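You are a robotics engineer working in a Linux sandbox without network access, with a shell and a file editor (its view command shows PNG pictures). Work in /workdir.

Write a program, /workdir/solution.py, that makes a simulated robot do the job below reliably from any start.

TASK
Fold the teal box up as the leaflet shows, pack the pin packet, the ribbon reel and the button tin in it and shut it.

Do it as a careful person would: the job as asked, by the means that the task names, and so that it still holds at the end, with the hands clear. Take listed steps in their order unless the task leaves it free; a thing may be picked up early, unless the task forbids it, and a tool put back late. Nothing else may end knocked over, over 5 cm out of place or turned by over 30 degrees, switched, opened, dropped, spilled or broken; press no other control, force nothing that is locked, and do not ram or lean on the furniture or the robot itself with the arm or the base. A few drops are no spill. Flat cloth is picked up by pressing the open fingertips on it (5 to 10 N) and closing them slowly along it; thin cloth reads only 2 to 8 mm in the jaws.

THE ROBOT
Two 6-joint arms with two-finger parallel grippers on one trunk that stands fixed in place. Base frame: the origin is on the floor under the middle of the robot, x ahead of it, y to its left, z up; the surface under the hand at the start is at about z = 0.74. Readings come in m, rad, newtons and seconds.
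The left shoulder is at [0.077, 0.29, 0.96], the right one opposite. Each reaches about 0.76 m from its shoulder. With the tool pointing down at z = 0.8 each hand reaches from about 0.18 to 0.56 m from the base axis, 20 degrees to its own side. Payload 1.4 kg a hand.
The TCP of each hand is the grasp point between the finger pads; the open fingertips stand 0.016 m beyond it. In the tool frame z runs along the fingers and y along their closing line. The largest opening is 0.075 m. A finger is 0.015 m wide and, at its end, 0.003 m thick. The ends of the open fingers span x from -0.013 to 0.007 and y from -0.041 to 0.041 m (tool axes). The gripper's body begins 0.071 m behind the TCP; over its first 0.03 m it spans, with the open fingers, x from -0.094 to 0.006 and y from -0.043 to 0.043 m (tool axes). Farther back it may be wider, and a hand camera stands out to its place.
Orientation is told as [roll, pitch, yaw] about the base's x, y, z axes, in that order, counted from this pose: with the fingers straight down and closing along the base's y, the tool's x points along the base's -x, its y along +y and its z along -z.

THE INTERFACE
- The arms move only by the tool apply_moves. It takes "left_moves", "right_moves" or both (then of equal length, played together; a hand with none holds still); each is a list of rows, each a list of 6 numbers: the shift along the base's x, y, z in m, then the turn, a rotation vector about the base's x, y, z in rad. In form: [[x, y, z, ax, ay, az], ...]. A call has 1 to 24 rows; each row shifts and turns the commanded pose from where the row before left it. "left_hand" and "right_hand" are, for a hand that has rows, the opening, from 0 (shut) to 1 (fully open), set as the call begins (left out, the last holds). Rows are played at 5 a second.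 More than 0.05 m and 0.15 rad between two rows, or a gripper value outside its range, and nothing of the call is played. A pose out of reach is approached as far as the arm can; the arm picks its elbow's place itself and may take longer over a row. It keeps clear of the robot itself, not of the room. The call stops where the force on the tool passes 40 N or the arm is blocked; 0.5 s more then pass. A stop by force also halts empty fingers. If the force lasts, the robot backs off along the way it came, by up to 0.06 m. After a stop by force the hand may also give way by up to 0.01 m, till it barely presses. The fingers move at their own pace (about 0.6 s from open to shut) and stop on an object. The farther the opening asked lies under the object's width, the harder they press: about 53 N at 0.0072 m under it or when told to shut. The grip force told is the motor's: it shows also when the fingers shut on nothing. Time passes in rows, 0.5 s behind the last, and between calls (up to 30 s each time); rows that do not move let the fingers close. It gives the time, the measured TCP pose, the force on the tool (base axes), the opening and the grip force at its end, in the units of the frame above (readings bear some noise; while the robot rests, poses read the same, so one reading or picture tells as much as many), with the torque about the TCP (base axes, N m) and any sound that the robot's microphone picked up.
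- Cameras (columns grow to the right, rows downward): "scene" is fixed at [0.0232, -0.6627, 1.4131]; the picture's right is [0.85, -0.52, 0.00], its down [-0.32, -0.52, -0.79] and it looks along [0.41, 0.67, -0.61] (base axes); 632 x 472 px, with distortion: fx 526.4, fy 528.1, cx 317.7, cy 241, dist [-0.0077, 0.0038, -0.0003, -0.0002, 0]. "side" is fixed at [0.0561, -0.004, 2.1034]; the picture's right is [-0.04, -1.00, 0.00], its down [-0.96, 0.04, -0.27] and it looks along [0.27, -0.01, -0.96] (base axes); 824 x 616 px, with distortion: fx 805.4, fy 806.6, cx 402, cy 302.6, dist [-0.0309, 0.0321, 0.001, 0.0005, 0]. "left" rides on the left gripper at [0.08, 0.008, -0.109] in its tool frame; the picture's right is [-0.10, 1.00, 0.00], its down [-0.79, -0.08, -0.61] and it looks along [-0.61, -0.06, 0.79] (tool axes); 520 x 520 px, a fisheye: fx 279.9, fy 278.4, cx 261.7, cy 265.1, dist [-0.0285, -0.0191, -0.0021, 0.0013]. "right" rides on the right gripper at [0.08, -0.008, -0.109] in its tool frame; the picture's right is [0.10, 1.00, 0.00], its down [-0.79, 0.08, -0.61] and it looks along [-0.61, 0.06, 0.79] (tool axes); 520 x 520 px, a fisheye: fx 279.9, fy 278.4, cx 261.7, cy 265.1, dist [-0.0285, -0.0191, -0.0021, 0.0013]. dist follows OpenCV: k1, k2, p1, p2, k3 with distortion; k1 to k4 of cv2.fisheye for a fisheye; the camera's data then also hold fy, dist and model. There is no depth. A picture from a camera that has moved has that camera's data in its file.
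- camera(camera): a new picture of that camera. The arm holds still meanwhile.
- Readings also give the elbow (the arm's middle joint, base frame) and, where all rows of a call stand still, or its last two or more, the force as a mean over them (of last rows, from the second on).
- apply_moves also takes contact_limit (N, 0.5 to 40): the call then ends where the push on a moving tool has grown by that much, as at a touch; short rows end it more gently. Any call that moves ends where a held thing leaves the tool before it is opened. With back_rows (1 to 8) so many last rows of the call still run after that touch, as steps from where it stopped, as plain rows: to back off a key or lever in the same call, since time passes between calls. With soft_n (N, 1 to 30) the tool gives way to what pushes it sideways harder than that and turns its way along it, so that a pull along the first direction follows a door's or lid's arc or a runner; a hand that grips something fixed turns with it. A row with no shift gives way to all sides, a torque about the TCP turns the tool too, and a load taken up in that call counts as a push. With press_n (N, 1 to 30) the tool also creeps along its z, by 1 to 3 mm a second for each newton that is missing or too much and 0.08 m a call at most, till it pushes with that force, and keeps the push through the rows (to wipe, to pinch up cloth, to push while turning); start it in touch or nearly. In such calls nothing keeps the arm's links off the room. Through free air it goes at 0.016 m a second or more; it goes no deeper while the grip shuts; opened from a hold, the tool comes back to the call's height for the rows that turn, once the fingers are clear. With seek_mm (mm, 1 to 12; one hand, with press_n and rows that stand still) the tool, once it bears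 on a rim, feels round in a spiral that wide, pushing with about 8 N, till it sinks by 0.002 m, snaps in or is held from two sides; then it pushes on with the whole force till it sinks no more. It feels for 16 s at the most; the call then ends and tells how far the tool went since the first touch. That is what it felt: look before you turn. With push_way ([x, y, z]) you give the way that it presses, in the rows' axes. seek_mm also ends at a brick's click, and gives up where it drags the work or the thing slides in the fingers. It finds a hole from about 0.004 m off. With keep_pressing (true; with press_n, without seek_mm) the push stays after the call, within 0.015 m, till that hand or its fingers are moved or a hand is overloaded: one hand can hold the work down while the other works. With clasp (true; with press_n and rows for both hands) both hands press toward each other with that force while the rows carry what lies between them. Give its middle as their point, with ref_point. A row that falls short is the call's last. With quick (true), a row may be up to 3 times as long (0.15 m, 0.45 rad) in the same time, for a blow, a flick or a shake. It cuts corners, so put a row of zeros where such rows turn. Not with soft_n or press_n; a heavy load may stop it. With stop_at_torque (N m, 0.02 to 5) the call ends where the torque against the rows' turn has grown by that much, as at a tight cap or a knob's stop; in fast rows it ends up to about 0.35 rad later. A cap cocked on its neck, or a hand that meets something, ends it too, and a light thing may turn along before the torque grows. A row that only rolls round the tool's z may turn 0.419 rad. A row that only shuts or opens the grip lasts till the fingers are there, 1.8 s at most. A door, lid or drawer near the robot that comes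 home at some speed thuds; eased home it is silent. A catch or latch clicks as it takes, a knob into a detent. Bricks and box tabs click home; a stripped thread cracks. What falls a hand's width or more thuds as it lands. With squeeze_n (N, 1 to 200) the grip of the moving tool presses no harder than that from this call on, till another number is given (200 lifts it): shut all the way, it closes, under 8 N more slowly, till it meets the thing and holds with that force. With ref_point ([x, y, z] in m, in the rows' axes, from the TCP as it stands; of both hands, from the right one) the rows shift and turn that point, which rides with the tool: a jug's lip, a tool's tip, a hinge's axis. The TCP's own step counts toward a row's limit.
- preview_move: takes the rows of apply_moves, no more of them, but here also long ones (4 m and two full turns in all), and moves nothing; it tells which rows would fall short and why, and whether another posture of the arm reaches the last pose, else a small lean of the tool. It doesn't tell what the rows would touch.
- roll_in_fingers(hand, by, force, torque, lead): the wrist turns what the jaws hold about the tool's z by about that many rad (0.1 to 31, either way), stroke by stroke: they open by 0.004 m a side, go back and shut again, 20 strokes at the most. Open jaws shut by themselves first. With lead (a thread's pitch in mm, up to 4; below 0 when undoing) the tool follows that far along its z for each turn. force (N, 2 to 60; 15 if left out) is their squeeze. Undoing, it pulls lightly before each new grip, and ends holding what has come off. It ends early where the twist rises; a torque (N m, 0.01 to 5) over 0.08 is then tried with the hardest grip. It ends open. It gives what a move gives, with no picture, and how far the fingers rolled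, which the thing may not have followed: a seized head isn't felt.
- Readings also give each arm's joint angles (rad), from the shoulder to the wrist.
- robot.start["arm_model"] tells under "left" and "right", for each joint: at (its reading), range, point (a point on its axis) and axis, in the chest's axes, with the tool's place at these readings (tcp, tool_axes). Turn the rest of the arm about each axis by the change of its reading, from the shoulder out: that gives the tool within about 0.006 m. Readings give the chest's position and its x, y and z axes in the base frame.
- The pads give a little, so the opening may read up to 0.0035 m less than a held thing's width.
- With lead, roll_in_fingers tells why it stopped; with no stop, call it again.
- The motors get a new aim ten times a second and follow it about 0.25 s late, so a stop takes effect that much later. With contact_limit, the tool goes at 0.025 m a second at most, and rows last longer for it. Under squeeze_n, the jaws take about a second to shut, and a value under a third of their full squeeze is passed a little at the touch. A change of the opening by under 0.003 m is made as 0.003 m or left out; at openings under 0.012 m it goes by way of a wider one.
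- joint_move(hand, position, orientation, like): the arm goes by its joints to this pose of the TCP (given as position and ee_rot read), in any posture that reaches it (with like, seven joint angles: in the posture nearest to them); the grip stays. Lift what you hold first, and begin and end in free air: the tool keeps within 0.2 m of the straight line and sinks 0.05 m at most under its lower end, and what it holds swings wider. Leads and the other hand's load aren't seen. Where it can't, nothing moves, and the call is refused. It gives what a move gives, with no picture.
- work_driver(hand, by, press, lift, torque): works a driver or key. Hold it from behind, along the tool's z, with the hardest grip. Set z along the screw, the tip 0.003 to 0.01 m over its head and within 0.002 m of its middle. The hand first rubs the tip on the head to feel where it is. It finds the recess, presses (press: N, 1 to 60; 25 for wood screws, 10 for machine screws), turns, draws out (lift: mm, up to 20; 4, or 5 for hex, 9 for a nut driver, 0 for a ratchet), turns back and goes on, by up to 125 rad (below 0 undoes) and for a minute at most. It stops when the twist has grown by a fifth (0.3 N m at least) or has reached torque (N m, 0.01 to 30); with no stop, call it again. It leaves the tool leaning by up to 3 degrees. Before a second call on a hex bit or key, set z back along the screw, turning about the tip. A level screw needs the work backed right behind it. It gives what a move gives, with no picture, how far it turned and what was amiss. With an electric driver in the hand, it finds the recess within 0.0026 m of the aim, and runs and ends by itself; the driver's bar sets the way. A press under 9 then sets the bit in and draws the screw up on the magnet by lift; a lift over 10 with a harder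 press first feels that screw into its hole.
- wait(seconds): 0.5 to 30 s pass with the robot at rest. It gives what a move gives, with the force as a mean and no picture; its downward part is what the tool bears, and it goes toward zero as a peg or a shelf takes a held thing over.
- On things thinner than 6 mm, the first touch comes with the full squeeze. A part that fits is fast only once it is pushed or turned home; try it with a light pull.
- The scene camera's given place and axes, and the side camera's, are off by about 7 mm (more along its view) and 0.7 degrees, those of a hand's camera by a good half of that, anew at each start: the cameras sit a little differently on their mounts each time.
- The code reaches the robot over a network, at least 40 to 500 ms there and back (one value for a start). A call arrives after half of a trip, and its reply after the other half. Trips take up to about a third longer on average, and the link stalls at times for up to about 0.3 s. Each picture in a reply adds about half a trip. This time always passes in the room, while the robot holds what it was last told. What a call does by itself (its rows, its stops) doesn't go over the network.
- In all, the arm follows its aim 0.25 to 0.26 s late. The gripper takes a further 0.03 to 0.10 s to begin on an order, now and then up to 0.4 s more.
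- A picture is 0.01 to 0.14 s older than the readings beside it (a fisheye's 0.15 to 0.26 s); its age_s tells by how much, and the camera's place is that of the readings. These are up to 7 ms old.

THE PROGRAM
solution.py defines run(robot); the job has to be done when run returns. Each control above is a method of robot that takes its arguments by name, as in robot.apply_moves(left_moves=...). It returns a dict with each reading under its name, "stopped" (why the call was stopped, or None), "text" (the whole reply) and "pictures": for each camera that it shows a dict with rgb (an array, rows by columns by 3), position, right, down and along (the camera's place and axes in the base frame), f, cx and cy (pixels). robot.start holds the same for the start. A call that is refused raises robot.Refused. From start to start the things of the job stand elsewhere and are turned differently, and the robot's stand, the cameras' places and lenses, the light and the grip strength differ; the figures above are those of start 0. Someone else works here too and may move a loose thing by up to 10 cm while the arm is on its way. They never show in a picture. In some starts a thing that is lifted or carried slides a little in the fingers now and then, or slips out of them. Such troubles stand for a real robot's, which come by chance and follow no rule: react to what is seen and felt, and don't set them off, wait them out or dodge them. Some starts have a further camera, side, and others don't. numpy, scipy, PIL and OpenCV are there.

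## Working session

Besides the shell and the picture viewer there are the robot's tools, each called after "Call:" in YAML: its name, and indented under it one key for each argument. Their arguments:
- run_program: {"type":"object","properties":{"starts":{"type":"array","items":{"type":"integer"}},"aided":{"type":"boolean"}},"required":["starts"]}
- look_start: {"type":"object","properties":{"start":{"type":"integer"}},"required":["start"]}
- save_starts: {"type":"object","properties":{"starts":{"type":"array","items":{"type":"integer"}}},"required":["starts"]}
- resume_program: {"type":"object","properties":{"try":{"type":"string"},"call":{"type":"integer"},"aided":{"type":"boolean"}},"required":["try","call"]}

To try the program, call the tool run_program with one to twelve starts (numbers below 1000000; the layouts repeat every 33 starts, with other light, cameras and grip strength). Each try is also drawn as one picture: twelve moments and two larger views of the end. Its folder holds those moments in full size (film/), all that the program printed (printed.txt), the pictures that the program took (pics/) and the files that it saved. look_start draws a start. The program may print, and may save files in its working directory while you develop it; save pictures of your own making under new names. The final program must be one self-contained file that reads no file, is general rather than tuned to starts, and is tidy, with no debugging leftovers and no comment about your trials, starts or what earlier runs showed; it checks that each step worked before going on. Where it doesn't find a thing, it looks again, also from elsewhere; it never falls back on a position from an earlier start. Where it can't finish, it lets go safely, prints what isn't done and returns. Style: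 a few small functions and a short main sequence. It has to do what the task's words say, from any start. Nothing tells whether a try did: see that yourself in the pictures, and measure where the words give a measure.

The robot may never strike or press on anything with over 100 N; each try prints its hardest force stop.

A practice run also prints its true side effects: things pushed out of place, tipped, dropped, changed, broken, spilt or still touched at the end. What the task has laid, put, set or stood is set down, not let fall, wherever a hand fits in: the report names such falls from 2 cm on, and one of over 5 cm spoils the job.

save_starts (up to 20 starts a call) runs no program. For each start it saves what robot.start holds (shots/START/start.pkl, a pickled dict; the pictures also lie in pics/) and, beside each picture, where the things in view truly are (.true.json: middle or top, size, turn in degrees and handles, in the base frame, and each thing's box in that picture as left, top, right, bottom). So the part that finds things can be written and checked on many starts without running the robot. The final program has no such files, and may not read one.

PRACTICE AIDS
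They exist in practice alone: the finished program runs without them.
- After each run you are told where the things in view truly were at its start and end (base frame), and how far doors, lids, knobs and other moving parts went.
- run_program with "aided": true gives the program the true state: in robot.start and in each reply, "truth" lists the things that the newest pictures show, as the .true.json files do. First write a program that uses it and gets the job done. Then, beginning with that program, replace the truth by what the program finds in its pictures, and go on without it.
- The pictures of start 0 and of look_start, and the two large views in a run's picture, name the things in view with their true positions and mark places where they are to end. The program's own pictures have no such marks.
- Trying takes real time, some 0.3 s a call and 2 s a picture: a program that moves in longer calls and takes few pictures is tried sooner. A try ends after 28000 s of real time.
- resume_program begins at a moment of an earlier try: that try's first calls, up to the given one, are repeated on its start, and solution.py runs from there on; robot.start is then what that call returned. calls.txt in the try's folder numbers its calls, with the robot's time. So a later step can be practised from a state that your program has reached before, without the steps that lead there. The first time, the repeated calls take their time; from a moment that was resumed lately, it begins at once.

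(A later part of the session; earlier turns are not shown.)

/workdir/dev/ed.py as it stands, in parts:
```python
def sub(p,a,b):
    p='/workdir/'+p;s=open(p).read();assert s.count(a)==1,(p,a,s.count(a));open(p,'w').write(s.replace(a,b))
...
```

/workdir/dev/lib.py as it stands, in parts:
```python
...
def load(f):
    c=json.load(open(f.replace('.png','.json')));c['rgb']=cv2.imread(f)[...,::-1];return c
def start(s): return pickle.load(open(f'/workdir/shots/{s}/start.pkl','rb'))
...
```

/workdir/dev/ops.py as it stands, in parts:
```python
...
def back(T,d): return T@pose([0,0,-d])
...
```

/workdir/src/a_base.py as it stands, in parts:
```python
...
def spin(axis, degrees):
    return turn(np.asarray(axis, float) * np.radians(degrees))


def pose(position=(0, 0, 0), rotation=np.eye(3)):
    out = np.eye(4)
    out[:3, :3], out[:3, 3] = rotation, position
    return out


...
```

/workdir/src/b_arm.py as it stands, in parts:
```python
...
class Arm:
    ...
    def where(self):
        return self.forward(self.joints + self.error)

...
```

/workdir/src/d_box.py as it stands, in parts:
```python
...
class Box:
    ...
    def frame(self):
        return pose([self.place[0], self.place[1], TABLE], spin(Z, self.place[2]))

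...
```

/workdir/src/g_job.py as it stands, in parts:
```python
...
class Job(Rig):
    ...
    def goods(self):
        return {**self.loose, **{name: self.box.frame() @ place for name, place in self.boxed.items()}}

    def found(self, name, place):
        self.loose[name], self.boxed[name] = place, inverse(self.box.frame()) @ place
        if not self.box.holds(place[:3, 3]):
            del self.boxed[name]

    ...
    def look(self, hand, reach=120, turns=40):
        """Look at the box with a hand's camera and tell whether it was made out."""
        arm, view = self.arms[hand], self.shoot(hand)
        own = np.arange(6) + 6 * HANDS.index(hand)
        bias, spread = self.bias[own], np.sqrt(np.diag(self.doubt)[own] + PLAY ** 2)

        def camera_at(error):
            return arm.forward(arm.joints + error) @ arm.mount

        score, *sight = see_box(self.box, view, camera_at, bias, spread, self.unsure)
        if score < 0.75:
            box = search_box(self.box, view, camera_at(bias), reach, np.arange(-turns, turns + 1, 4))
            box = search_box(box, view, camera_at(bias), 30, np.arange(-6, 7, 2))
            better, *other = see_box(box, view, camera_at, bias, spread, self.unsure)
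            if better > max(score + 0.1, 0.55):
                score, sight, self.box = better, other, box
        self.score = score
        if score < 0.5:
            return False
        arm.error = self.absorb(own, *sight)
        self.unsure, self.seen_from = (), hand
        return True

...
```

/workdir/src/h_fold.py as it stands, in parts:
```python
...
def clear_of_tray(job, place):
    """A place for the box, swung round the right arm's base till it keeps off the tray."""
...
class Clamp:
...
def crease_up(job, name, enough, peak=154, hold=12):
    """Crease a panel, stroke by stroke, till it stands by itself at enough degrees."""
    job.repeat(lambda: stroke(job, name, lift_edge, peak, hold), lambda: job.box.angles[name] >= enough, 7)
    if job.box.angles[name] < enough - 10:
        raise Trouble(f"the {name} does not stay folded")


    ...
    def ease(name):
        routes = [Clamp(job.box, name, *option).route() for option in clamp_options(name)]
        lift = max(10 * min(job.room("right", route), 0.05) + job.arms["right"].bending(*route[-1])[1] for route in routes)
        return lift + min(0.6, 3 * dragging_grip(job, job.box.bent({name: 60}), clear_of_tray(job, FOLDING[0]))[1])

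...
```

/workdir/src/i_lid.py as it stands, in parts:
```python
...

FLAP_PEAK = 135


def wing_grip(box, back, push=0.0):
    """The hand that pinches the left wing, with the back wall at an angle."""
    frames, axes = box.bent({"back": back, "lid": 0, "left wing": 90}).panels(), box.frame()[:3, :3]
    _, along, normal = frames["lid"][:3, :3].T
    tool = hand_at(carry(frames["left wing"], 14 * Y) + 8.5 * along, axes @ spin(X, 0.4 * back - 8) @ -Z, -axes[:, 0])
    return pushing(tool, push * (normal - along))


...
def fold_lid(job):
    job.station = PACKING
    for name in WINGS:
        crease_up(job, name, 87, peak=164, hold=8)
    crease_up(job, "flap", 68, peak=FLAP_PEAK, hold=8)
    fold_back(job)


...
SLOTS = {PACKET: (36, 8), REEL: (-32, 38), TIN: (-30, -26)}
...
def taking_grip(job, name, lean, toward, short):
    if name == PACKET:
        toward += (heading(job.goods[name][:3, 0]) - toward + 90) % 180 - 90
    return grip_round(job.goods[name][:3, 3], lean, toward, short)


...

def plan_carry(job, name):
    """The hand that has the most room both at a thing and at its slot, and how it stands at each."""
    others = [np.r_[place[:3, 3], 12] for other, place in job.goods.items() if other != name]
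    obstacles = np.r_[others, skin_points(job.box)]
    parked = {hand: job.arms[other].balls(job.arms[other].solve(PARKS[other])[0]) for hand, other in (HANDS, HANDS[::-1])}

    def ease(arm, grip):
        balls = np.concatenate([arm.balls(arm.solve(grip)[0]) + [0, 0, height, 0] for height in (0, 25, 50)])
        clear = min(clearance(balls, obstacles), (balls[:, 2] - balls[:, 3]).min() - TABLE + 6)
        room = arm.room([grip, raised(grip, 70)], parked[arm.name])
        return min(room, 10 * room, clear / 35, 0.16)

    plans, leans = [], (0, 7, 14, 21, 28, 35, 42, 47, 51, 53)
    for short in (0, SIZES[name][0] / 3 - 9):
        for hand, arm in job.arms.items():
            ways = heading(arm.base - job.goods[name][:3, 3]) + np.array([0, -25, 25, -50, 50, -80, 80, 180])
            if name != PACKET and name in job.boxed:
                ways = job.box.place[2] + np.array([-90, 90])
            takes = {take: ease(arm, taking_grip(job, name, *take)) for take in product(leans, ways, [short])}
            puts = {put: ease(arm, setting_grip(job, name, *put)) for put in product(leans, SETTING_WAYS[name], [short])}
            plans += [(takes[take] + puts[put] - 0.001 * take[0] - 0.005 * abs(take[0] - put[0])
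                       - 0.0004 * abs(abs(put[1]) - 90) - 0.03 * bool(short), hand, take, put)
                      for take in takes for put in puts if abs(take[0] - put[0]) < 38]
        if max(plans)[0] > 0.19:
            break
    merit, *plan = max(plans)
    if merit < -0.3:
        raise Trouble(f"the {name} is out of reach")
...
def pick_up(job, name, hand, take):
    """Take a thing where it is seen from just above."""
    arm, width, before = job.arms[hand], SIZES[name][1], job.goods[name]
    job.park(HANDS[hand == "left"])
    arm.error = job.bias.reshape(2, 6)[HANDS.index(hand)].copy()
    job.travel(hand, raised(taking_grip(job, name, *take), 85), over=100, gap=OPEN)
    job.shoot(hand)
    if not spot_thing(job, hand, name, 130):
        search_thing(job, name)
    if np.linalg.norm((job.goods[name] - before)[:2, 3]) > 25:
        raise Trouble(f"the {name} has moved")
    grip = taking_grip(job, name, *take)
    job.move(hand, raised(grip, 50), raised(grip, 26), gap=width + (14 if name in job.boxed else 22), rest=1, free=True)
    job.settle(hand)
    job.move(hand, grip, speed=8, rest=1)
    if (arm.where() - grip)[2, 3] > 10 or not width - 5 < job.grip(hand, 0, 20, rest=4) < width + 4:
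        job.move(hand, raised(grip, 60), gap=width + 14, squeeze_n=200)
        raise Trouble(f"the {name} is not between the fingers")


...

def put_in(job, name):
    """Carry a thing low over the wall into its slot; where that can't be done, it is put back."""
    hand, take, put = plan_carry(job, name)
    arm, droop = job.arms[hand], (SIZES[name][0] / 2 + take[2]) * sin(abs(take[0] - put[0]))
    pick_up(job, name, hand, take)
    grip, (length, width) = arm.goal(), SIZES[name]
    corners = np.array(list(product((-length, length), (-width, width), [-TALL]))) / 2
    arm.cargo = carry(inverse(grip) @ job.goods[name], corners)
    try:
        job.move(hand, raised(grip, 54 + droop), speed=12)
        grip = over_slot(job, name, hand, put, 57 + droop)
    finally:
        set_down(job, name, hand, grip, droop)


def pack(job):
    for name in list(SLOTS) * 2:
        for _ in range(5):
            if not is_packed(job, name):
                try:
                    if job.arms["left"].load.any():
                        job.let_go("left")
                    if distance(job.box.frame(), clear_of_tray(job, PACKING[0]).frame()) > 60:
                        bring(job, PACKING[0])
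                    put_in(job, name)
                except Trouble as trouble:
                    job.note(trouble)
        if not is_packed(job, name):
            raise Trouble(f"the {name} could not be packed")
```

```bash
cd /workdir/dev && sed -n 1,140p ../src/b_arm.py; cat harness.py
```

```text
# ---------------------------------------------------------------- arms

LIMITS = np.array([[-2.5, -1.536, 0.035, -1.536, -1.536, -2.059], [2.5, 2.059, 3.054, 1.536, 1.536, 2.059]])
AXES = np.array([Z, Y, Y, Y, X, Z])
LINKS = np.array([(20, 0, 0), (0, 0, 264), (-60, 0, 245), (0, 0, 74), (0, 0, 0), (44, 0, 166.3)])
STIFFNESS = 1000 * np.array([80.0, 80, 80, 10, 10, 10])   # N mm / rad
FRICTION = np.array([7.0, 21, 16, 15, 16, 15]) / 1000     # rad that a joint trails its command
OPEN = 75.0
TIP = np.array([0, 0, 16.0])
# Balls (x, y, z, radius) round a hand, in its tool frame.
HAND_BALLS = np.array([(x, y, -78, 27) for x in (-18, -70) for y in (-38, 0, 38)] + [
    (-44, 0, -125, 40), (-44, 0, -170, 42), (35, 0, -118, 22), (80, 0, -118, 28), (-24, 0, -40, 30), (-8, 0, -12, 15)])
FINGER_BALLS = np.array([(x, y, z, radius) for y in (-40, 40) for x, z, radius in ((-3, 7, 9), (-7, -12, 14), (-16, -38, 19))])


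def pushing(tool, force, at=TIP, torque=(0, 0, 0)):
    """A stop of a route where the tool's point at pushes with a force."""
    return tool, np.r_[force, np.cross(tool[:3, :3] @ at, force) + torque]


def split(stop):
    return stop if isinstance(stop, tuple) else (stop, np.zeros(6))


def clearance(these, those):
    return (np.linalg.norm(these[:, None, :3] - those[:, :3], axis=-1) - these[:, 3:] - those[:, 3]).min()


def hand_at(point, along, closing, at=TIP):
    """The tool pose that has its point at there, with the fingers along one way and closing along another."""
    z = unit(along)
    y = unit(closing - z * (z @ closing))
    rotation = np.c_[np.cross(y, z), y, z]
    return pose(point - rotation @ at, rotation)


class Arm:
    """Kinematics of one arm, with what is known of its friction and of its reading's error."""

    def __init__(self, name, start):
        self.name = name
        self.base = 1000 * np.array(start["chest position"]) + (60, 300 if name == "left" else -300, 0)
        self.error, self.mount, self.holds = np.zeros(6), None, False
        self.cargo = np.zeros((0, 3))       # the lower corners of a held thing, in the tool frame
        self.read(start)
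        self.begin_at(self.joints)

    def begin_at(self, joints):
        self.aim, self.sent, self.command = joints.copy(), joints.copy(), self.forward(joints)
        self.way, self.load, self.trail = np.zeros(6), np.zeros(6), np.array([FRICTION, -FRICTION])
        self.adrift = False

    def read(self, reply):
        rotation = Rotation.from_euler("xyz", reply[self.name + "_ee_rot"]).as_matrix() @ DOWN
        self.joints = self.solve(pose(1000 * np.array(reply[self.name + "_position"]), rotation))[0]
        self.gap = 1000 * reply[self.name + "_finger_gap"]
        self.force = np.array(reply[self.name + "_wrist_force"])

    def chain(self, joints):
        """The point and the axis of each joint, and the tool's pose."""
        points, axes, rotation = [self.base], [], np.eye(3)
        for axis, link, angle in zip(AXES, LINKS, joints):
            axes.append(rotation @ axis)
            rotation = rotation @ turn(axis * angle)
            points.append(points[-1] + rotation @ link)
        return np.array(points[:-1]), np.array(axes), pose(points[-1], rotation)

    def forward(self, joints):
        return self.chain(joints)[2]

    def solve(self, tool):
        """Joint angles for a tool pose, and how far (rad) they keep from their limits."""
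        x, y, z = carry(tool, -LINKS[5]) - self.base
        swivel = np.arctan2(y, x)
        wrist = turn(-swivel * Z) @ tool[:3, :3]
        pitch = np.arctan2(wrist[0, 2], wrist[2, 2]) % (2 * np.pi)
        out, up = np.hypot(x, y) - LINKS[0, 0] - LINKS[3, 2] * np.sin(pitch), z - LINKS[3, 2] * np.cos(pitch)
        upper, fore = np.linalg.norm(LINKS[1:3], axis=1)
        stretch = (out ** 2 + up ** 2 - upper ** 2 - fore ** 2) / (2 * upper * fore)
        bend = np.arccos(np.clip(stretch, -1, 1))
        shoulder = np.arctan2(out, up) - np.arctan2(fore * np.sin(bend), upper + fore * np.cos(bend))
        elbow = bend - np.arctan2(LINKS[2, 0], LINKS[2, 2])
        joints = np.array([swivel, shoulder, elbow, pitch - shoulder - elbow,
                           -np.arcsin(np.clip(wrist[1, 2], -1, 1)), np.arctan2(wrist[1, 0], wrist[1, 1])])
        return joints, min((joints - LIMITS[0]).min(), (LIMITS[1] - joints).min(), 2 * (0.98 - stretch))

    def in_reach(self, tool):
        """A pose in free air, drawn in toward the arm's base if it lies too far out."""
        toward = unit((self.base - tool[:3, 3]) * (X + Y))
        return next((near for length in range(0, 100, 8) if self.solve(near := pose(length * toward) @ tool)[1] > 0), tool)

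    def balls(self, joints, hand=HAND_BALLS):
        points, _, tool = self.chain(joints)
        return np.r_[np.c_[carry(tool, hand[:, :3]), hand[:, 3]], np.c_[np.linspace(points[2], points[3], 6), [42] * 6]]

    def lowest(self, tool):
        """The height of the open fingertips, or of what they hold."""
        return carry(tool, np.r_[TIP + np.outer((-0.5, 0.5), OPEN * Y), self.cargo])[:, 2].min()

    def off_stand(self, balls):
        """How far some balls keep from the robot's stand."""
        x, y, z = (balls[:, :3] - self.base).T
        stand = np.linalg.norm(np.maximum([x - 115, np.abs(balls[:, 1]) - 435, z + 48], 0), axis=0)
        column = np.hypot(np.hypot(x, y), np.maximum(z - 80, 0)) - 65
        return (np.minimum(stand, column) - balls[:, 3]).min() - 8

    def kept_off(self, tool):
        """A pose in free air, pushed ahead if it lies too near the stand."""
        aheads = (pose(length * X) @ tool for length in range(0, 70, 7))
        return next((ahead for ahead in aheads if self.off_stand(self.balls(self.solve(ahead)[0])) > 0), tool)

    def room(self, stops, obstacles):
        """How far (rad, or their like) a route keeps from the joints' ends, the robot's stand and some balls."""
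        least = np.inf
        for stop in stops:
            joints, room = self.solve(split(stop)[0])
            balls = self.balls(joints)
            least = min(least, room, self.off_stand(balls) / 150, clearance(balls, obstacles) / 150)
        return least

    def where(self):
        return self.forward(self.joints + self.error)

    def goal(self):
        return self.forward(self.aim + self.error)

    def bending(self, tool, load):
        """How far the joints give under a load, and the share of it that the robot lets the command lead by."""
        points, axes, _ = self.chain(self.solve(tool)[0])
        levers = np.cross(axes, tool[:3, 3] - points)
        bend = (levers @ load[:3] + axes @ load[3:]) / STIFFNESS
        return bend, 1 / max(1, np.linalg.norm(bend @ axes) / 0.29, np.linalg.norm(bend @ levers) / 112)

    def missing_force(self):
        """The force at the fingertips that would bring them from where they are to their goal."""
        points, axes, tool = self.chain(self.joints + self.error)
        levers = np.cross(axes, carry(tool, TIP) - points)
        return np.linalg.solve(levers.T @ (levers / STIFFNESS[:, None]), carry(self.goal(), TIP) - carry(tool, TIP))

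from lib import *
import lib,time,traceback
T0=[0]
def log(*a):
    with open('log.txt','a') as f: print(*a,file=f)
def tr(job):
    pl,a,_=truth(job.reply);return f'{pl[:3] if pl is not None else "-"} {fmt(a)}'
class Spy2(Spy):
    def __getattr__(s,k):
        f=getattr(s.r,k)
        def g(**a):
            out=f(**a);s.n+=1;s.last=out
            for l in out['text'].split('\n'):
                if k!='camera' and not re.match(r'(t|left_[\w ]+|right_[\w ]+|chest \w+|truth|taken): ',l) and 'joints allow' not in l:
                    key=re.sub(r'[-\d.]+','',l)
                    if key not in s.seen or 'heard' in l or 'short' in l: log(f'[{s.n}]',l[:200])
                    s.seen.add(key)
            return out
        return g
_look,_play=Job.look,Rig.play
def look_(job,hand,*a,**k):
    before=(job.box,list(job.unsure),job.bias.copy(),job.doubt.copy());ok=_look(job,hand,*a,**k);arm=job.arms[hand];pl,an,_=truth(job.robot.last)
    d='-' if pl is None else (job.box.place-pl[:3]+180)%360-180
    bad=' '.join(f'{SH[n]}{job.box.angles[n]:.0f}/{an[n]:.0f}' for n in an if abs(an[n]-job.box.angles[n])>3.5)
    log(f'L{job.robot.n} t{job.reply["t"]:.0f} {hand[0]} s{job.score:.2f} {job.box.place.round()} d{d} {fmt(job.box.angles)}',('| '+bad) if bad else '')
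    pickle.dump((hand,before,arm.joints,arm.mount,arm.error,job.box,pl,an),open(f'look{job.robot.n}.pkl','wb'))
    stage(job,f'job{job.robot.n}',False)
    return ok
def play_(job,hand,path,*a,**k):
    try: _play(job,hand,path,*a,**k)
    finally:
        arm=job.arms[hand];B=inverse(job.box.frame());fr=sys._getframe(1)
        while fr.f_code.co_name in('move','grip','play_','roll_up'): fr=fr.f_back
        if fr.f_code.co_name not in('travel','settle'): log(f'  m{job.robot.n} {fr.f_code.co_name} {hand[0]} tip{carry(B@arm.where(),TIP).round()} off{(carry(B@arm.where(),TIP)-carry(B@arm.goal(),TIP)).round()} g{arm.gap:.0f} f{(B[:3,:3]@arm.force).round()} {tr(job)}')
import sys
Job.look=look_;Rig.play=play_;Job.note=lambda job,t:log('  TROUBLE',t)
def stage(job,tag,say=True):
    pickle.dump(({a:b for a,b in job.__dict__.items() if a not in('robot','reply','picture')},job.robot.n),open(f'{tag}.pkl','wb'))
    if say: log(f'mark {tag}: call {job.robot.n} t{job.reply["t"]:.0f}')
def begin(robot,run=None,tag=None,s='*'):
    job=Job(Spy2(robot))
    if run:
        d,job.robot.n=pickle.load(open(sorted(glob.glob(f'/workdir/runs/{run:03d}_start{s}/{tag}.pkl'))[0],'rb'));job.__dict__.update(d);job.seen_from=None;job.unsure=d.get('unsure',())
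        if 'goods' in d:
            for k,v in job.__dict__.pop('goods').items(): job.found(k,v)
    for a in job.arms.values(): a.__dict__.setdefault("holds",False);a.__dict__.setdefault("cargo",np.zeros((0,3)))
    job.__dict__.setdefault("station",None);job.__dict__.setdefault("cramped",False);job.__dict__.setdefault("shut_at",None)
    if job.tray is None and job.goods: job.tray=np.array([p[:2,3] for p in job.goods.values()])
    job.clicks=0;lib.RIGS.append(job);return job
def patch(job,run,s,n):
    "state at an old run's look, from the stage before it"
    hand,before,q,mount,err,box,pl,an=pickle.load(open(f'/workdir/runs/{run:03d}_start{s}/look{n}.pkl','rb'))
    job.box,job.bias,job.doubt=box,before[2],before[3];arm=job.arms[hand];arm.error=err;job.take_in(job.robot.start);arm.begin_at(arm.joints);job.robot.n=n;job.realign(hand);job.unsure=ROLLED;job.see(hand);return job
def full(robot):
    job=begin(robot)
    try:
        for f in STEPS.values():
            if not attempt(job,f,2): log('FAILED',f.__name__);print('FAILED',f.__name__);break
            stage(job,f.__name__)
        for hand in HANDS: attempt(job,lambda job: job.park(hand),2)
    except Exception as e:
        log('FAILED',traceback.format_exc());print('FAILED',repr(e))
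    print(f't{job.reply["t"]:.0f}',fmt(job.box.angles))
def go(job,*steps):
    try:
        for f in steps: f(job);stage(job,f.__name__)
    except Exception as e:
        log('FAILED',traceback.format_exc() if not isinstance(e,Trouble) else e);print('FAILED',repr(e))
    print(f't{job.reply["t"]:.0f}',fmt(job.box.angles))
```

```bash
cd /workdir/dev && ls ../runs/090_start188 | grep -v 'look\|job' ; cat > pc3.py <<'E'
from harness import *
import sys
d,n=pickle.load(open('/workdir/runs/084_start124/fold_lid.pkl','rb'))
TR=pickle.load(open('/workdir/dev/trays.pkl','rb'))
S=int(sys.argv[1]);name=list(SLOTS)[int(sys.argv[2])]
job=Job.__new__(Job);job.__dict__.update(d);job.arms={h:Arm(h,start(S)) for h in HANDS}
job.loose={n:pose(np.r_[TR[S][n][0][:2],756],spin(Z,TR[S][n][1])) for n in SIZES};job.boxed={};job.tray=np.array([p[:2,3] for p in job.goods.values()])
job.box=clear_of_tray(job,PACKING[0])
for o in list(SLOTS)[:int(sys.argv[2])]: job.found(o,job.box.frame()@pose(np.r_[SLOTS[o],12],spin(Z,90)))
print(job.goods[name][:3,3])
cap={}
def tracer(fr,ev,arg):
    if fr.f_code.co_name!='plan_carry': return None
    def loc(fr,ev,arg):
        if ev=='return': cap.update(fr.f_locals)
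        return loc
    return loc
sys.settrace(tracer);print(plan_carry(job,name));sys.settrace(None)
best={}
for p in cap['plans']:
    k=(p[1],p[2][0],p[2][2]);best[k]=max(best.get(k,p),p)
for k in sorted(best): print(k,round(best[k][0],3),np.round(best[k][2]),best[k][3])
E
python3 pc3.py 23 2; python3 - <<'E'
from lib import *
import pickle
for n in (524,555,585):
    d,_=pickle.load(open(f'/workdir/runs/090_start188/job{n}.pkl','rb'))
    print(n,{k:np.round(v[:3,3]) for k,v in d['loose'].items()},np.degrees(d['bias']).round(1))
E
grep -a "tin" ../runs/090_start188/*.txt | grep -av log.txt | tail -5 | cut -c1-300
```

```text
calls.txt
film
film.png
fold_ears.pkl
fold_front.pkl
fold_lid.pkl
fold_sides.pkl
log.txt
pics
printed.txt
solution.py
survey.pkl
[259. 219. 756.]
['right', (47, np.float64(-60.99162230571099), 0), (35, -70, 0)]
('left', 0, 0) 0.131 [  0. 108.   0.] (28, -70, 0)
('left', 7, 0) 0.137 [  7. 108.   0.] (28, -70, 0)
('left', 14, 0) 0.143 [ 14. 108.   0.] (28, -70, 0)
('left', 21, 0) 0.15 [ 21. 108.   0.] (28, -70, 0)
('left', 28, 0) 0.176 [28. 78.  0.] (28, -70, 0)
('left', 35, 0) 0.196 [35. 78.  0.] (35, -90, 0)
('left', 42, 0) 0.173 [42. 78.  0.] (35, -90, 0)
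('left', 47, 0) 0.139 [47. 78.  0.] (35, -90, 0)
('left', 51, 0) -0.025 [51. 78.  0.] (35, -90, 0)
('left', 53, 0) -0.374 [ 53. 108.   0.] (35, -90, 0)
('right', 0, 0) -6.788 [  0. -31.   0.] (0, -90, 0)
('right', 7, 0) -5.834 [   7. -191.    0.] (7, -70, 0)
('right', 14, 0) -2.419 [  14. -111.    0.] (14, 90, 0)
('right', 21, 0) 0.198 [ 21. -86.   0.] (21, 90, 0)
('right', 28, 0) 0.197 [ 28. -86.   0.] (28, 90, 0)
('right', 35, 0) 0.202 [ 35. -61.   0.] (35, -70, 0)
('right', 42, 0) 0.203 [ 42. -61.   0.] (35, -70, 0)
('right', 47, 0) 0.204 [ 47. -61.   0.] (35, -70, 0)
('right', 51, 0) 0.181 [ 51. -61.   0.] (35, -70, 0)
('right', 53, 0) 0.169 [ 53. -61.   0.] (35, -70, 0)
524 {'pin packet': array([ 361., -184.,  753.]), 'ribbon reel': array([ 425., -211.,  752.]), 'button tin': array([263., 220., 756.])} [-0.3  0.8 -0.5 -0.1 -1.4  3.  -0.3 -0.1 -0.3  0.1  0.7  1. ]
555 {'pin packet': array([ 362., -183.,  753.]), 'ribbon reel': array([ 426., -207.,  753.]), 'button tin': array([257., 238., 756.])} [-0.3  0.8 -0.6 -0.1 -1.3  3.1 -0.3 -0.1 -0.3  0.1  0.7  1.1]
585 {'pin packet': array([ 362., -183.,  753.]), 'ribbon reel': array([ 426., -207.,  753.]), 'button tin': array([256., 241., 756.])} [-0.3  0.8 -0.6 -0.1 -1.2  3.1 -0.3 -0.1 -0.3  0.1  0.7  1.1]
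```

```bash
cd /workdir && for s in 168 188 169 185 189 171; do echo "== $s"; grep -a 'press_over\|lift_edge\|^L' runs/090_start$s/log.txt | grep -a 'Fl' | head -14 | sed -E 's/^ *(m[0-9]+ [a-z_]+|L[0-9]+ t[0-9]+).* (Fl-?[0-9]+)( .*)?$/\1 \2/' | tr '\n' ';' | sed -E 's/m[0-9]+ //g'; echo; done
```

```text
== 168
lift_edge Fl69;L583 t1209 Fl31;lift_edge Fl122;L591 t1225 Fl64;lift_edge Fl129;press_over Fl137;press_over Fl134;L602 t1250 Fl81;L606 t1258 Fl81;L615 t1281 Fl80;L619 t1294 Fl79;L625 t1314 Fl80;L652 t1371 Fl80;L660 t1385 Fl80;
== 188
lift_edge Fl67;L423 t1087 Fl31;lift_edge Fl122;L432 t1108 Fl66;lift_edge Fl126;press_over Fl131;press_over Fl128;L444 t1140 Fl75;L447 t1150 Fl76;L456 t1178 Fl75;L459 t1189 Fl74;L465 t1211 Fl74;L492 t1264 Fl74;L498 t1277 Fl74;
== 169
lift_edge Fl67;L458 t1023 Fl28;lift_edge Fl123;L466 t1038 Fl64;lift_edge Fl122;press_over Fl138;press_over Fl136;L477 t1065 Fl82;L480 t1072 Fl82;L489 t1095 Fl81;L492 t1109 Fl81;L498 t1130 Fl83;L523 t1183 Fl83;L530 t1197 Fl82;
== 185
lift_edge Fl69;L399 t972 Fl32;lift_edge Fl123;L407 t989 Fl66;lift_edge Fl130;press_over Fl138;press_over Fl136;L418 t1016 Fl82;L422 t1025 Fl81;L431 t1049 Fl80;L434 t1059 Fl80;L440 t1080 Fl79;L464 t1129 Fl79;L471 t1144 Fl80;
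== 189
lift_edge Fl64;L423 t867 Fl24;L437 t883 Fl45;lift_edge Fl126;press_over Fl143;press_over Fl140;L448 t909 Fl84;L451 t916 Fl84;L460 t937 Fl83;L465 t951 Fl83;L471 t971 Fl85;L490 t1006 Fl85;L506 t1034 Fl85;L515 t1047 Fl85;
== 171
lift_edge Fl69;L492 t1061 Fl28;lift_edge Fl104;L500 t1080 Fl50;lift_edge Fl131;press_over Fl148;press_over Fl144;L512 t1109 Fl88;L514 t1118 Fl88;L523 t1144 Fl87;L526 t1160 Fl86;L532 t1180 Fl86;L557 t1238 Fl86;L563 t1248 Fl87;
```

```bash
cd /workdir/dev && cat > e91.py <<'E'
from ed import *
sub(I,'''
FLAP_PEAK = 135


def wing_grip''','''
def wing_grip''')
sub(I,'crease_up(job, "flap", 68, peak=FLAP_PEAK, hold=8)','crease_up(job, "flap", 68, peak=123, hold=5)      # no farther: its spring keeps the lid shut')
sub(I,'''def plan_carry(job, name):
    """The hand that has the most room both at a thing and at its slot, and how it stands at each."""''','''def plan_carry(job, name, tried):
    """The hand that has the most room at a thing and at its slot, and how it stands at each; ways tried count less."""''')
sub(I,'''            takes = {take: ease(arm, taking_grip(job, name, *take)) for take in product(leans, ways, [short])}
''','''            stretch = max(0, np.linalg.norm((job.goods[name][:3, 3] - arm.base)[:2]) - 480)
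            takes = {take: ease(arm, taking_grip(job, name, *take)) - 0.0002 * stretch
                     - 0.025 * sum(1 + (take[0] == old[0]) for used, old, _ in tried if used == hand)
                     for take in product(leans, ways, [short])}
''')
sub(I,'if (arm.where() - grip)[2, 3] > 10 or','if (arm.where() - grip)[2, 3] > 13 or')
sub(I,'''def put_in(job, name):
    """Carry a thing low over the wall into its slot; where that can't be done, it is put back."""
    hand, take, put = plan_carry(job, name)
''','''def put_in(job, name, hand, take, put):
    """Carry a thing low over the wall into its slot; where that can't be done, it is put back."""
''')
sub(I,'''    for name in list(SLOTS) * 2:
        for _ in range(5):''','''    for name in list(SLOTS) * 2:
        tried = []
        for _ in range(5):''')
sub(I,'''                    put_in(job, name)
''','''                    tried.append(plan_carry(job, name, tried))
                    put_in(job, name, *tried[-1])
''')
sub(G,'''        self.score = score
''','')
E
PYTHONPATH=. python3 e91.py; cat ed.py | head -20; sed -n 140,293p ../src/b_arm.py; sed -n 1,22p ../src/g_job.py | head -8
```

```text
def sub(p,a,b):
    p='/workdir/'+p;s=open(p).read();assert s.count(a)==1,(p,a,s.count(a));open(p,'w').write(s.replace(a,b))
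def span(p,a,b,new):
    p='/workdir/'+p;s=open(p).read();i=s.index(a);j=s.index(b,i) if b else len(s);open(p,'w').write(s[:i]+new+s[j:])
A,B,C,D,E,F,G,H,I=['src/'+n for n in 'a_base.py b_arm.py c_cam.py d_box.py e_see.py f_goods.py g_job.py h_fold.py i_lid.py'.split()]

    def row(self, target, load):
        """The row that brings the tool to a true pose, where it exerts load (force, torque about the TCP)."""
        aim = self.solve(target)[0] - self.error
        self.way = np.clip(self.way + (aim - self.aim) / 0.001, -1, 1)
        self.aim, self.load = aim, load
        lead = np.where(self.way > 0, self.trail[0], self.trail[1]) * np.abs(self.way)
        bend, share = self.bending(target, load)
        self.sent = np.clip(aim + lead + share * bend, LIMITS[0] + 0.01, LIMITS[1] - 0.01)
        command = self.forward(self.sent)
        step, self.command = step_between(self.command, command), command
        return step * [0.001, 0.001, 0.001, 1, 1, 1]

    def learn_friction(self, before):
        moved = self.joints - before
        for side, ran in enumerate([(moved > 0.004) & (self.way > 0.99), (moved < -0.004) & (self.way < -0.99)]):
            change = np.clip(self.sent - self.joints - self.trail[side], -0.008, 0.008)
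            self.trail[side] += 0.4 * change * ran

    def line(self, stops, speed=15.0):
        """Rows along straight lines through stops, each a pose or a (pose, load); speed is in mm a row."""
        here, load, path = self.goal(), self.load, []
        for stop in stops:
            target, push = split(stop)
            count = 1 + int(max(distance(here, target), 3 * np.linalg.norm((push - load)[:3])) / speed)
            path += [(between(here, target, k / count), load + (push - load) * k / count)
                     for k in range(1, count + 1)]
            here, load = target, push
        return path

    def swing(self, start, target):
        """Poses through free air that turn each joint evenly, keep off the stand and never sink under the lower end."""
        first, last = self.solve(start)[0], self.solve(target)[0]
        floor = min(self.lowest(start), self.lowest(target))
        count = 2 + int(max(np.abs(last - first).max() / 0.13, np.linalg.norm((target - start)[:3, 3]) / 40))
        tools = [self.kept_off(self.forward(joints)) for joints in np.linspace(first, last, count)[1:-1]] + [target]
        highs = [raised(tool, max(0, floor - self.lowest(tool))) for tool in tools]
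        return [high if self.solve(high)[1] > 0 else tool for tool, high in zip(tools, highs)]

    def flight(self, target, over, obstacles):
        """Poses from over the hand to over a target, with the fingertips so high at least, and clear of some balls."""
        def room(tool):
            return clearance(self.balls(self.solve(tool)[0], np.r_[HAND_BALLS, FINGER_BALLS]), obstacles)

        options = []
        for height in TABLE + over + np.arange(0, 190, 25):
            start, end = (self.in_reach(raised(tool, max(0, height - self.lowest(tool)))) for tool in (self.goal(), target))
            tools = [start] + self.swing(start, end)
            if not options or min(self.solve(tool)[1] for tool in tools) > 0:
                options.append((min(10, *map(room, tools)), tools))
        return max(options, key=lambda option: option[0])[1]


class Rig:
    """Both arms and their cameras."""

    def __init__(self, robot):
        self.robot, self.reply, self.clicks = robot, robot.start, 0
        self.arms = {name: Arm(name, robot.start) for name in HANDS}

    def take_in(self, reply):
        self.reply, self.clicks = reply, self.clicks + ("click" in reply["text"])
        for arm in self.arms.values():
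            arm.read(reply)

    def play(self, hand, path, gap=None, rest=0, free=False, slips=3, **options):
        """Run a list of (pose, load), one a row; free tells that the hand touches nothing on the way.

        Card that slides between the fingers stops a call; unless the hand is to hold it, the move goes on.
        """
        arm, rows = self.arms[hand], []
        if min(arm.solve(tool)[1] for tool, _ in path) < -0.03:
            raise NoRoom(f"a pose is out of the {hand} hand's reach")
        for tool, load in path:
            step = arm.row(tool, load)
            parts = 1 + int(max(np.linalg.norm(step[:3]) / 0.048, np.linalg.norm(step[3:]) / 0.145))
            rows += [(step / parts).tolist()] * parts
        rows += [[0.0] * 6] * rest
        if gap is not None:
            options[hand + "_hand"], arm.holds = float(np.clip(gap / OPEN, 0, 1)), False
        before = arm.joints
        for first in range(0, len(rows), 24):
            self.take_in(self.robot.apply_moves(**{hand + "_moves": rows[first:first + 24]}, **options))
            short = re.findall(r"short by ([\d.]+) m", self.reply["text"])
            arm.adrift |= bool(short)
            if why := self.reply["stopped"] or any(float(length) > 0.004 for length in short) and "out of reach":
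                self.take_stop(hand)
                if arm.holds or not slips or "left the tool" not in why:
                    raise (NoRoom if short else Trouble)(f"a move was cut short: {why}")
                left = path[np.argmin([distance(arm.where(), tool) for tool, _ in path]):]
                return self.play(hand, arm.line(left[:1], 8) + left[1:], gap, rest, slips=slips - 1, **options)
        if free:
            arm.learn_friction(before)

    def take_stop(self, hand):
        """A stop ends the push of both hands; one that was holding the box down does so again."""
        arm, other = self.arms[hand], self.arms[HANDS[hand == "left"]]
        arm.begin_at(arm.joints)
        arm.adrift, load = True, other.load
        if self.reply["stopped"]:
            other.begin_at(other.joints)
            other.adrift = True
            if load.any():
                self.move(other.name, (other.goal(), load), rest=1)

    def move(self, hand, *stops, speed=15.0, **options):
        self.play(hand, self.arms[hand].line(stops, speed), **options)

    def insist(self, hand, way, most, slack):
        """Go through (stop, gap) against a load that is not well known: what one falls short by is added at the next."""
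        arm, extra = self.arms[hand], np.zeros(3)
        for stop, gap in way:
            tool, load = split(stop)
            self.move(hand, (tool, load + pushing(tool, extra)[1]), gap=gap, speed=8, rest=1)
            if (carry(arm.where(), TIP) - carry(tool, TIP))[2] > slack:
                raise Trouble("a finger has come down on something")
            extra += 0.5 * arm.missing_force()
            extra *= most / max(most, np.linalg.norm(extra))

    def grip(self, hand, gap, squeeze=200, rest=0):
        """Work the fingers where the hand is, and tell how far they stay apart."""
        arm = self.arms[hand]
        self.play(hand, [(arm.goal(), arm.load)], gap, rest, squeeze_n=squeeze)
        arm.holds = gap == 0
        return arm.gap

    def wait(self, seconds):
        self.take_in(self.robot.wait(seconds=seconds))

    def settle(self, hand, within=2.0):
        """Creep in free air till the readings agree with the goal."""
        arm = self.arms[hand]
        target = arm.goal()
        if arm.adrift:
            self.realign(hand)
        for _ in range(3):
            if distance(arm.where(), target) < within:
                return
            short, arm.aim = arm.sent - arm.joints, arm.joints.copy()
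            for side, stuck in enumerate([short > arm.trail[0], short < arm.trail[1]]):
                arm.trail[side] += np.clip(short - arm.trail[side], -0.008, 0.008) * stuck
            self.move(hand, target, speed=6, rest=1, free=True)

    def realign(self, hand):
        """After a stop the robot's command is not known exactly: set it anew."""
        arm = self.arms[hand]
        tool = arm.forward(arm.aim)
        angles = Rotation.from_matrix(tool[:3, :3] @ DOWN).as_euler("xyz")
        try:
            reply = self.robot.joint_move(hand=hand, position=(tool[:3, 3] / 1000).tolist(), orientation=angles.tolist())
        except self.robot.Refused:
            return
        self.take_in(reply)
        arm.begin_at(arm.aim)


# ---------------------------------------------------------------- keeping track

BIAS = np.array([0.012, 0.012, 0.012, 0.05, 0.05, 0.05])         # rad that a joint's reading may be off throughout
PLAY = np.array([0.003, 0.005, 0.005, 0.012, 0.012, 0.012])      # and what a posture may add to that
# Places to look from: the fingertips' x, y and height, and the hand's lean and twist.
LOOKOUTS = {"left": [(300, 220, 240, 15, 0), (340, 90, 240, 22, 35), (570, 40, 190, 35, 0), (580, 240, 190, 35, 0),
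```

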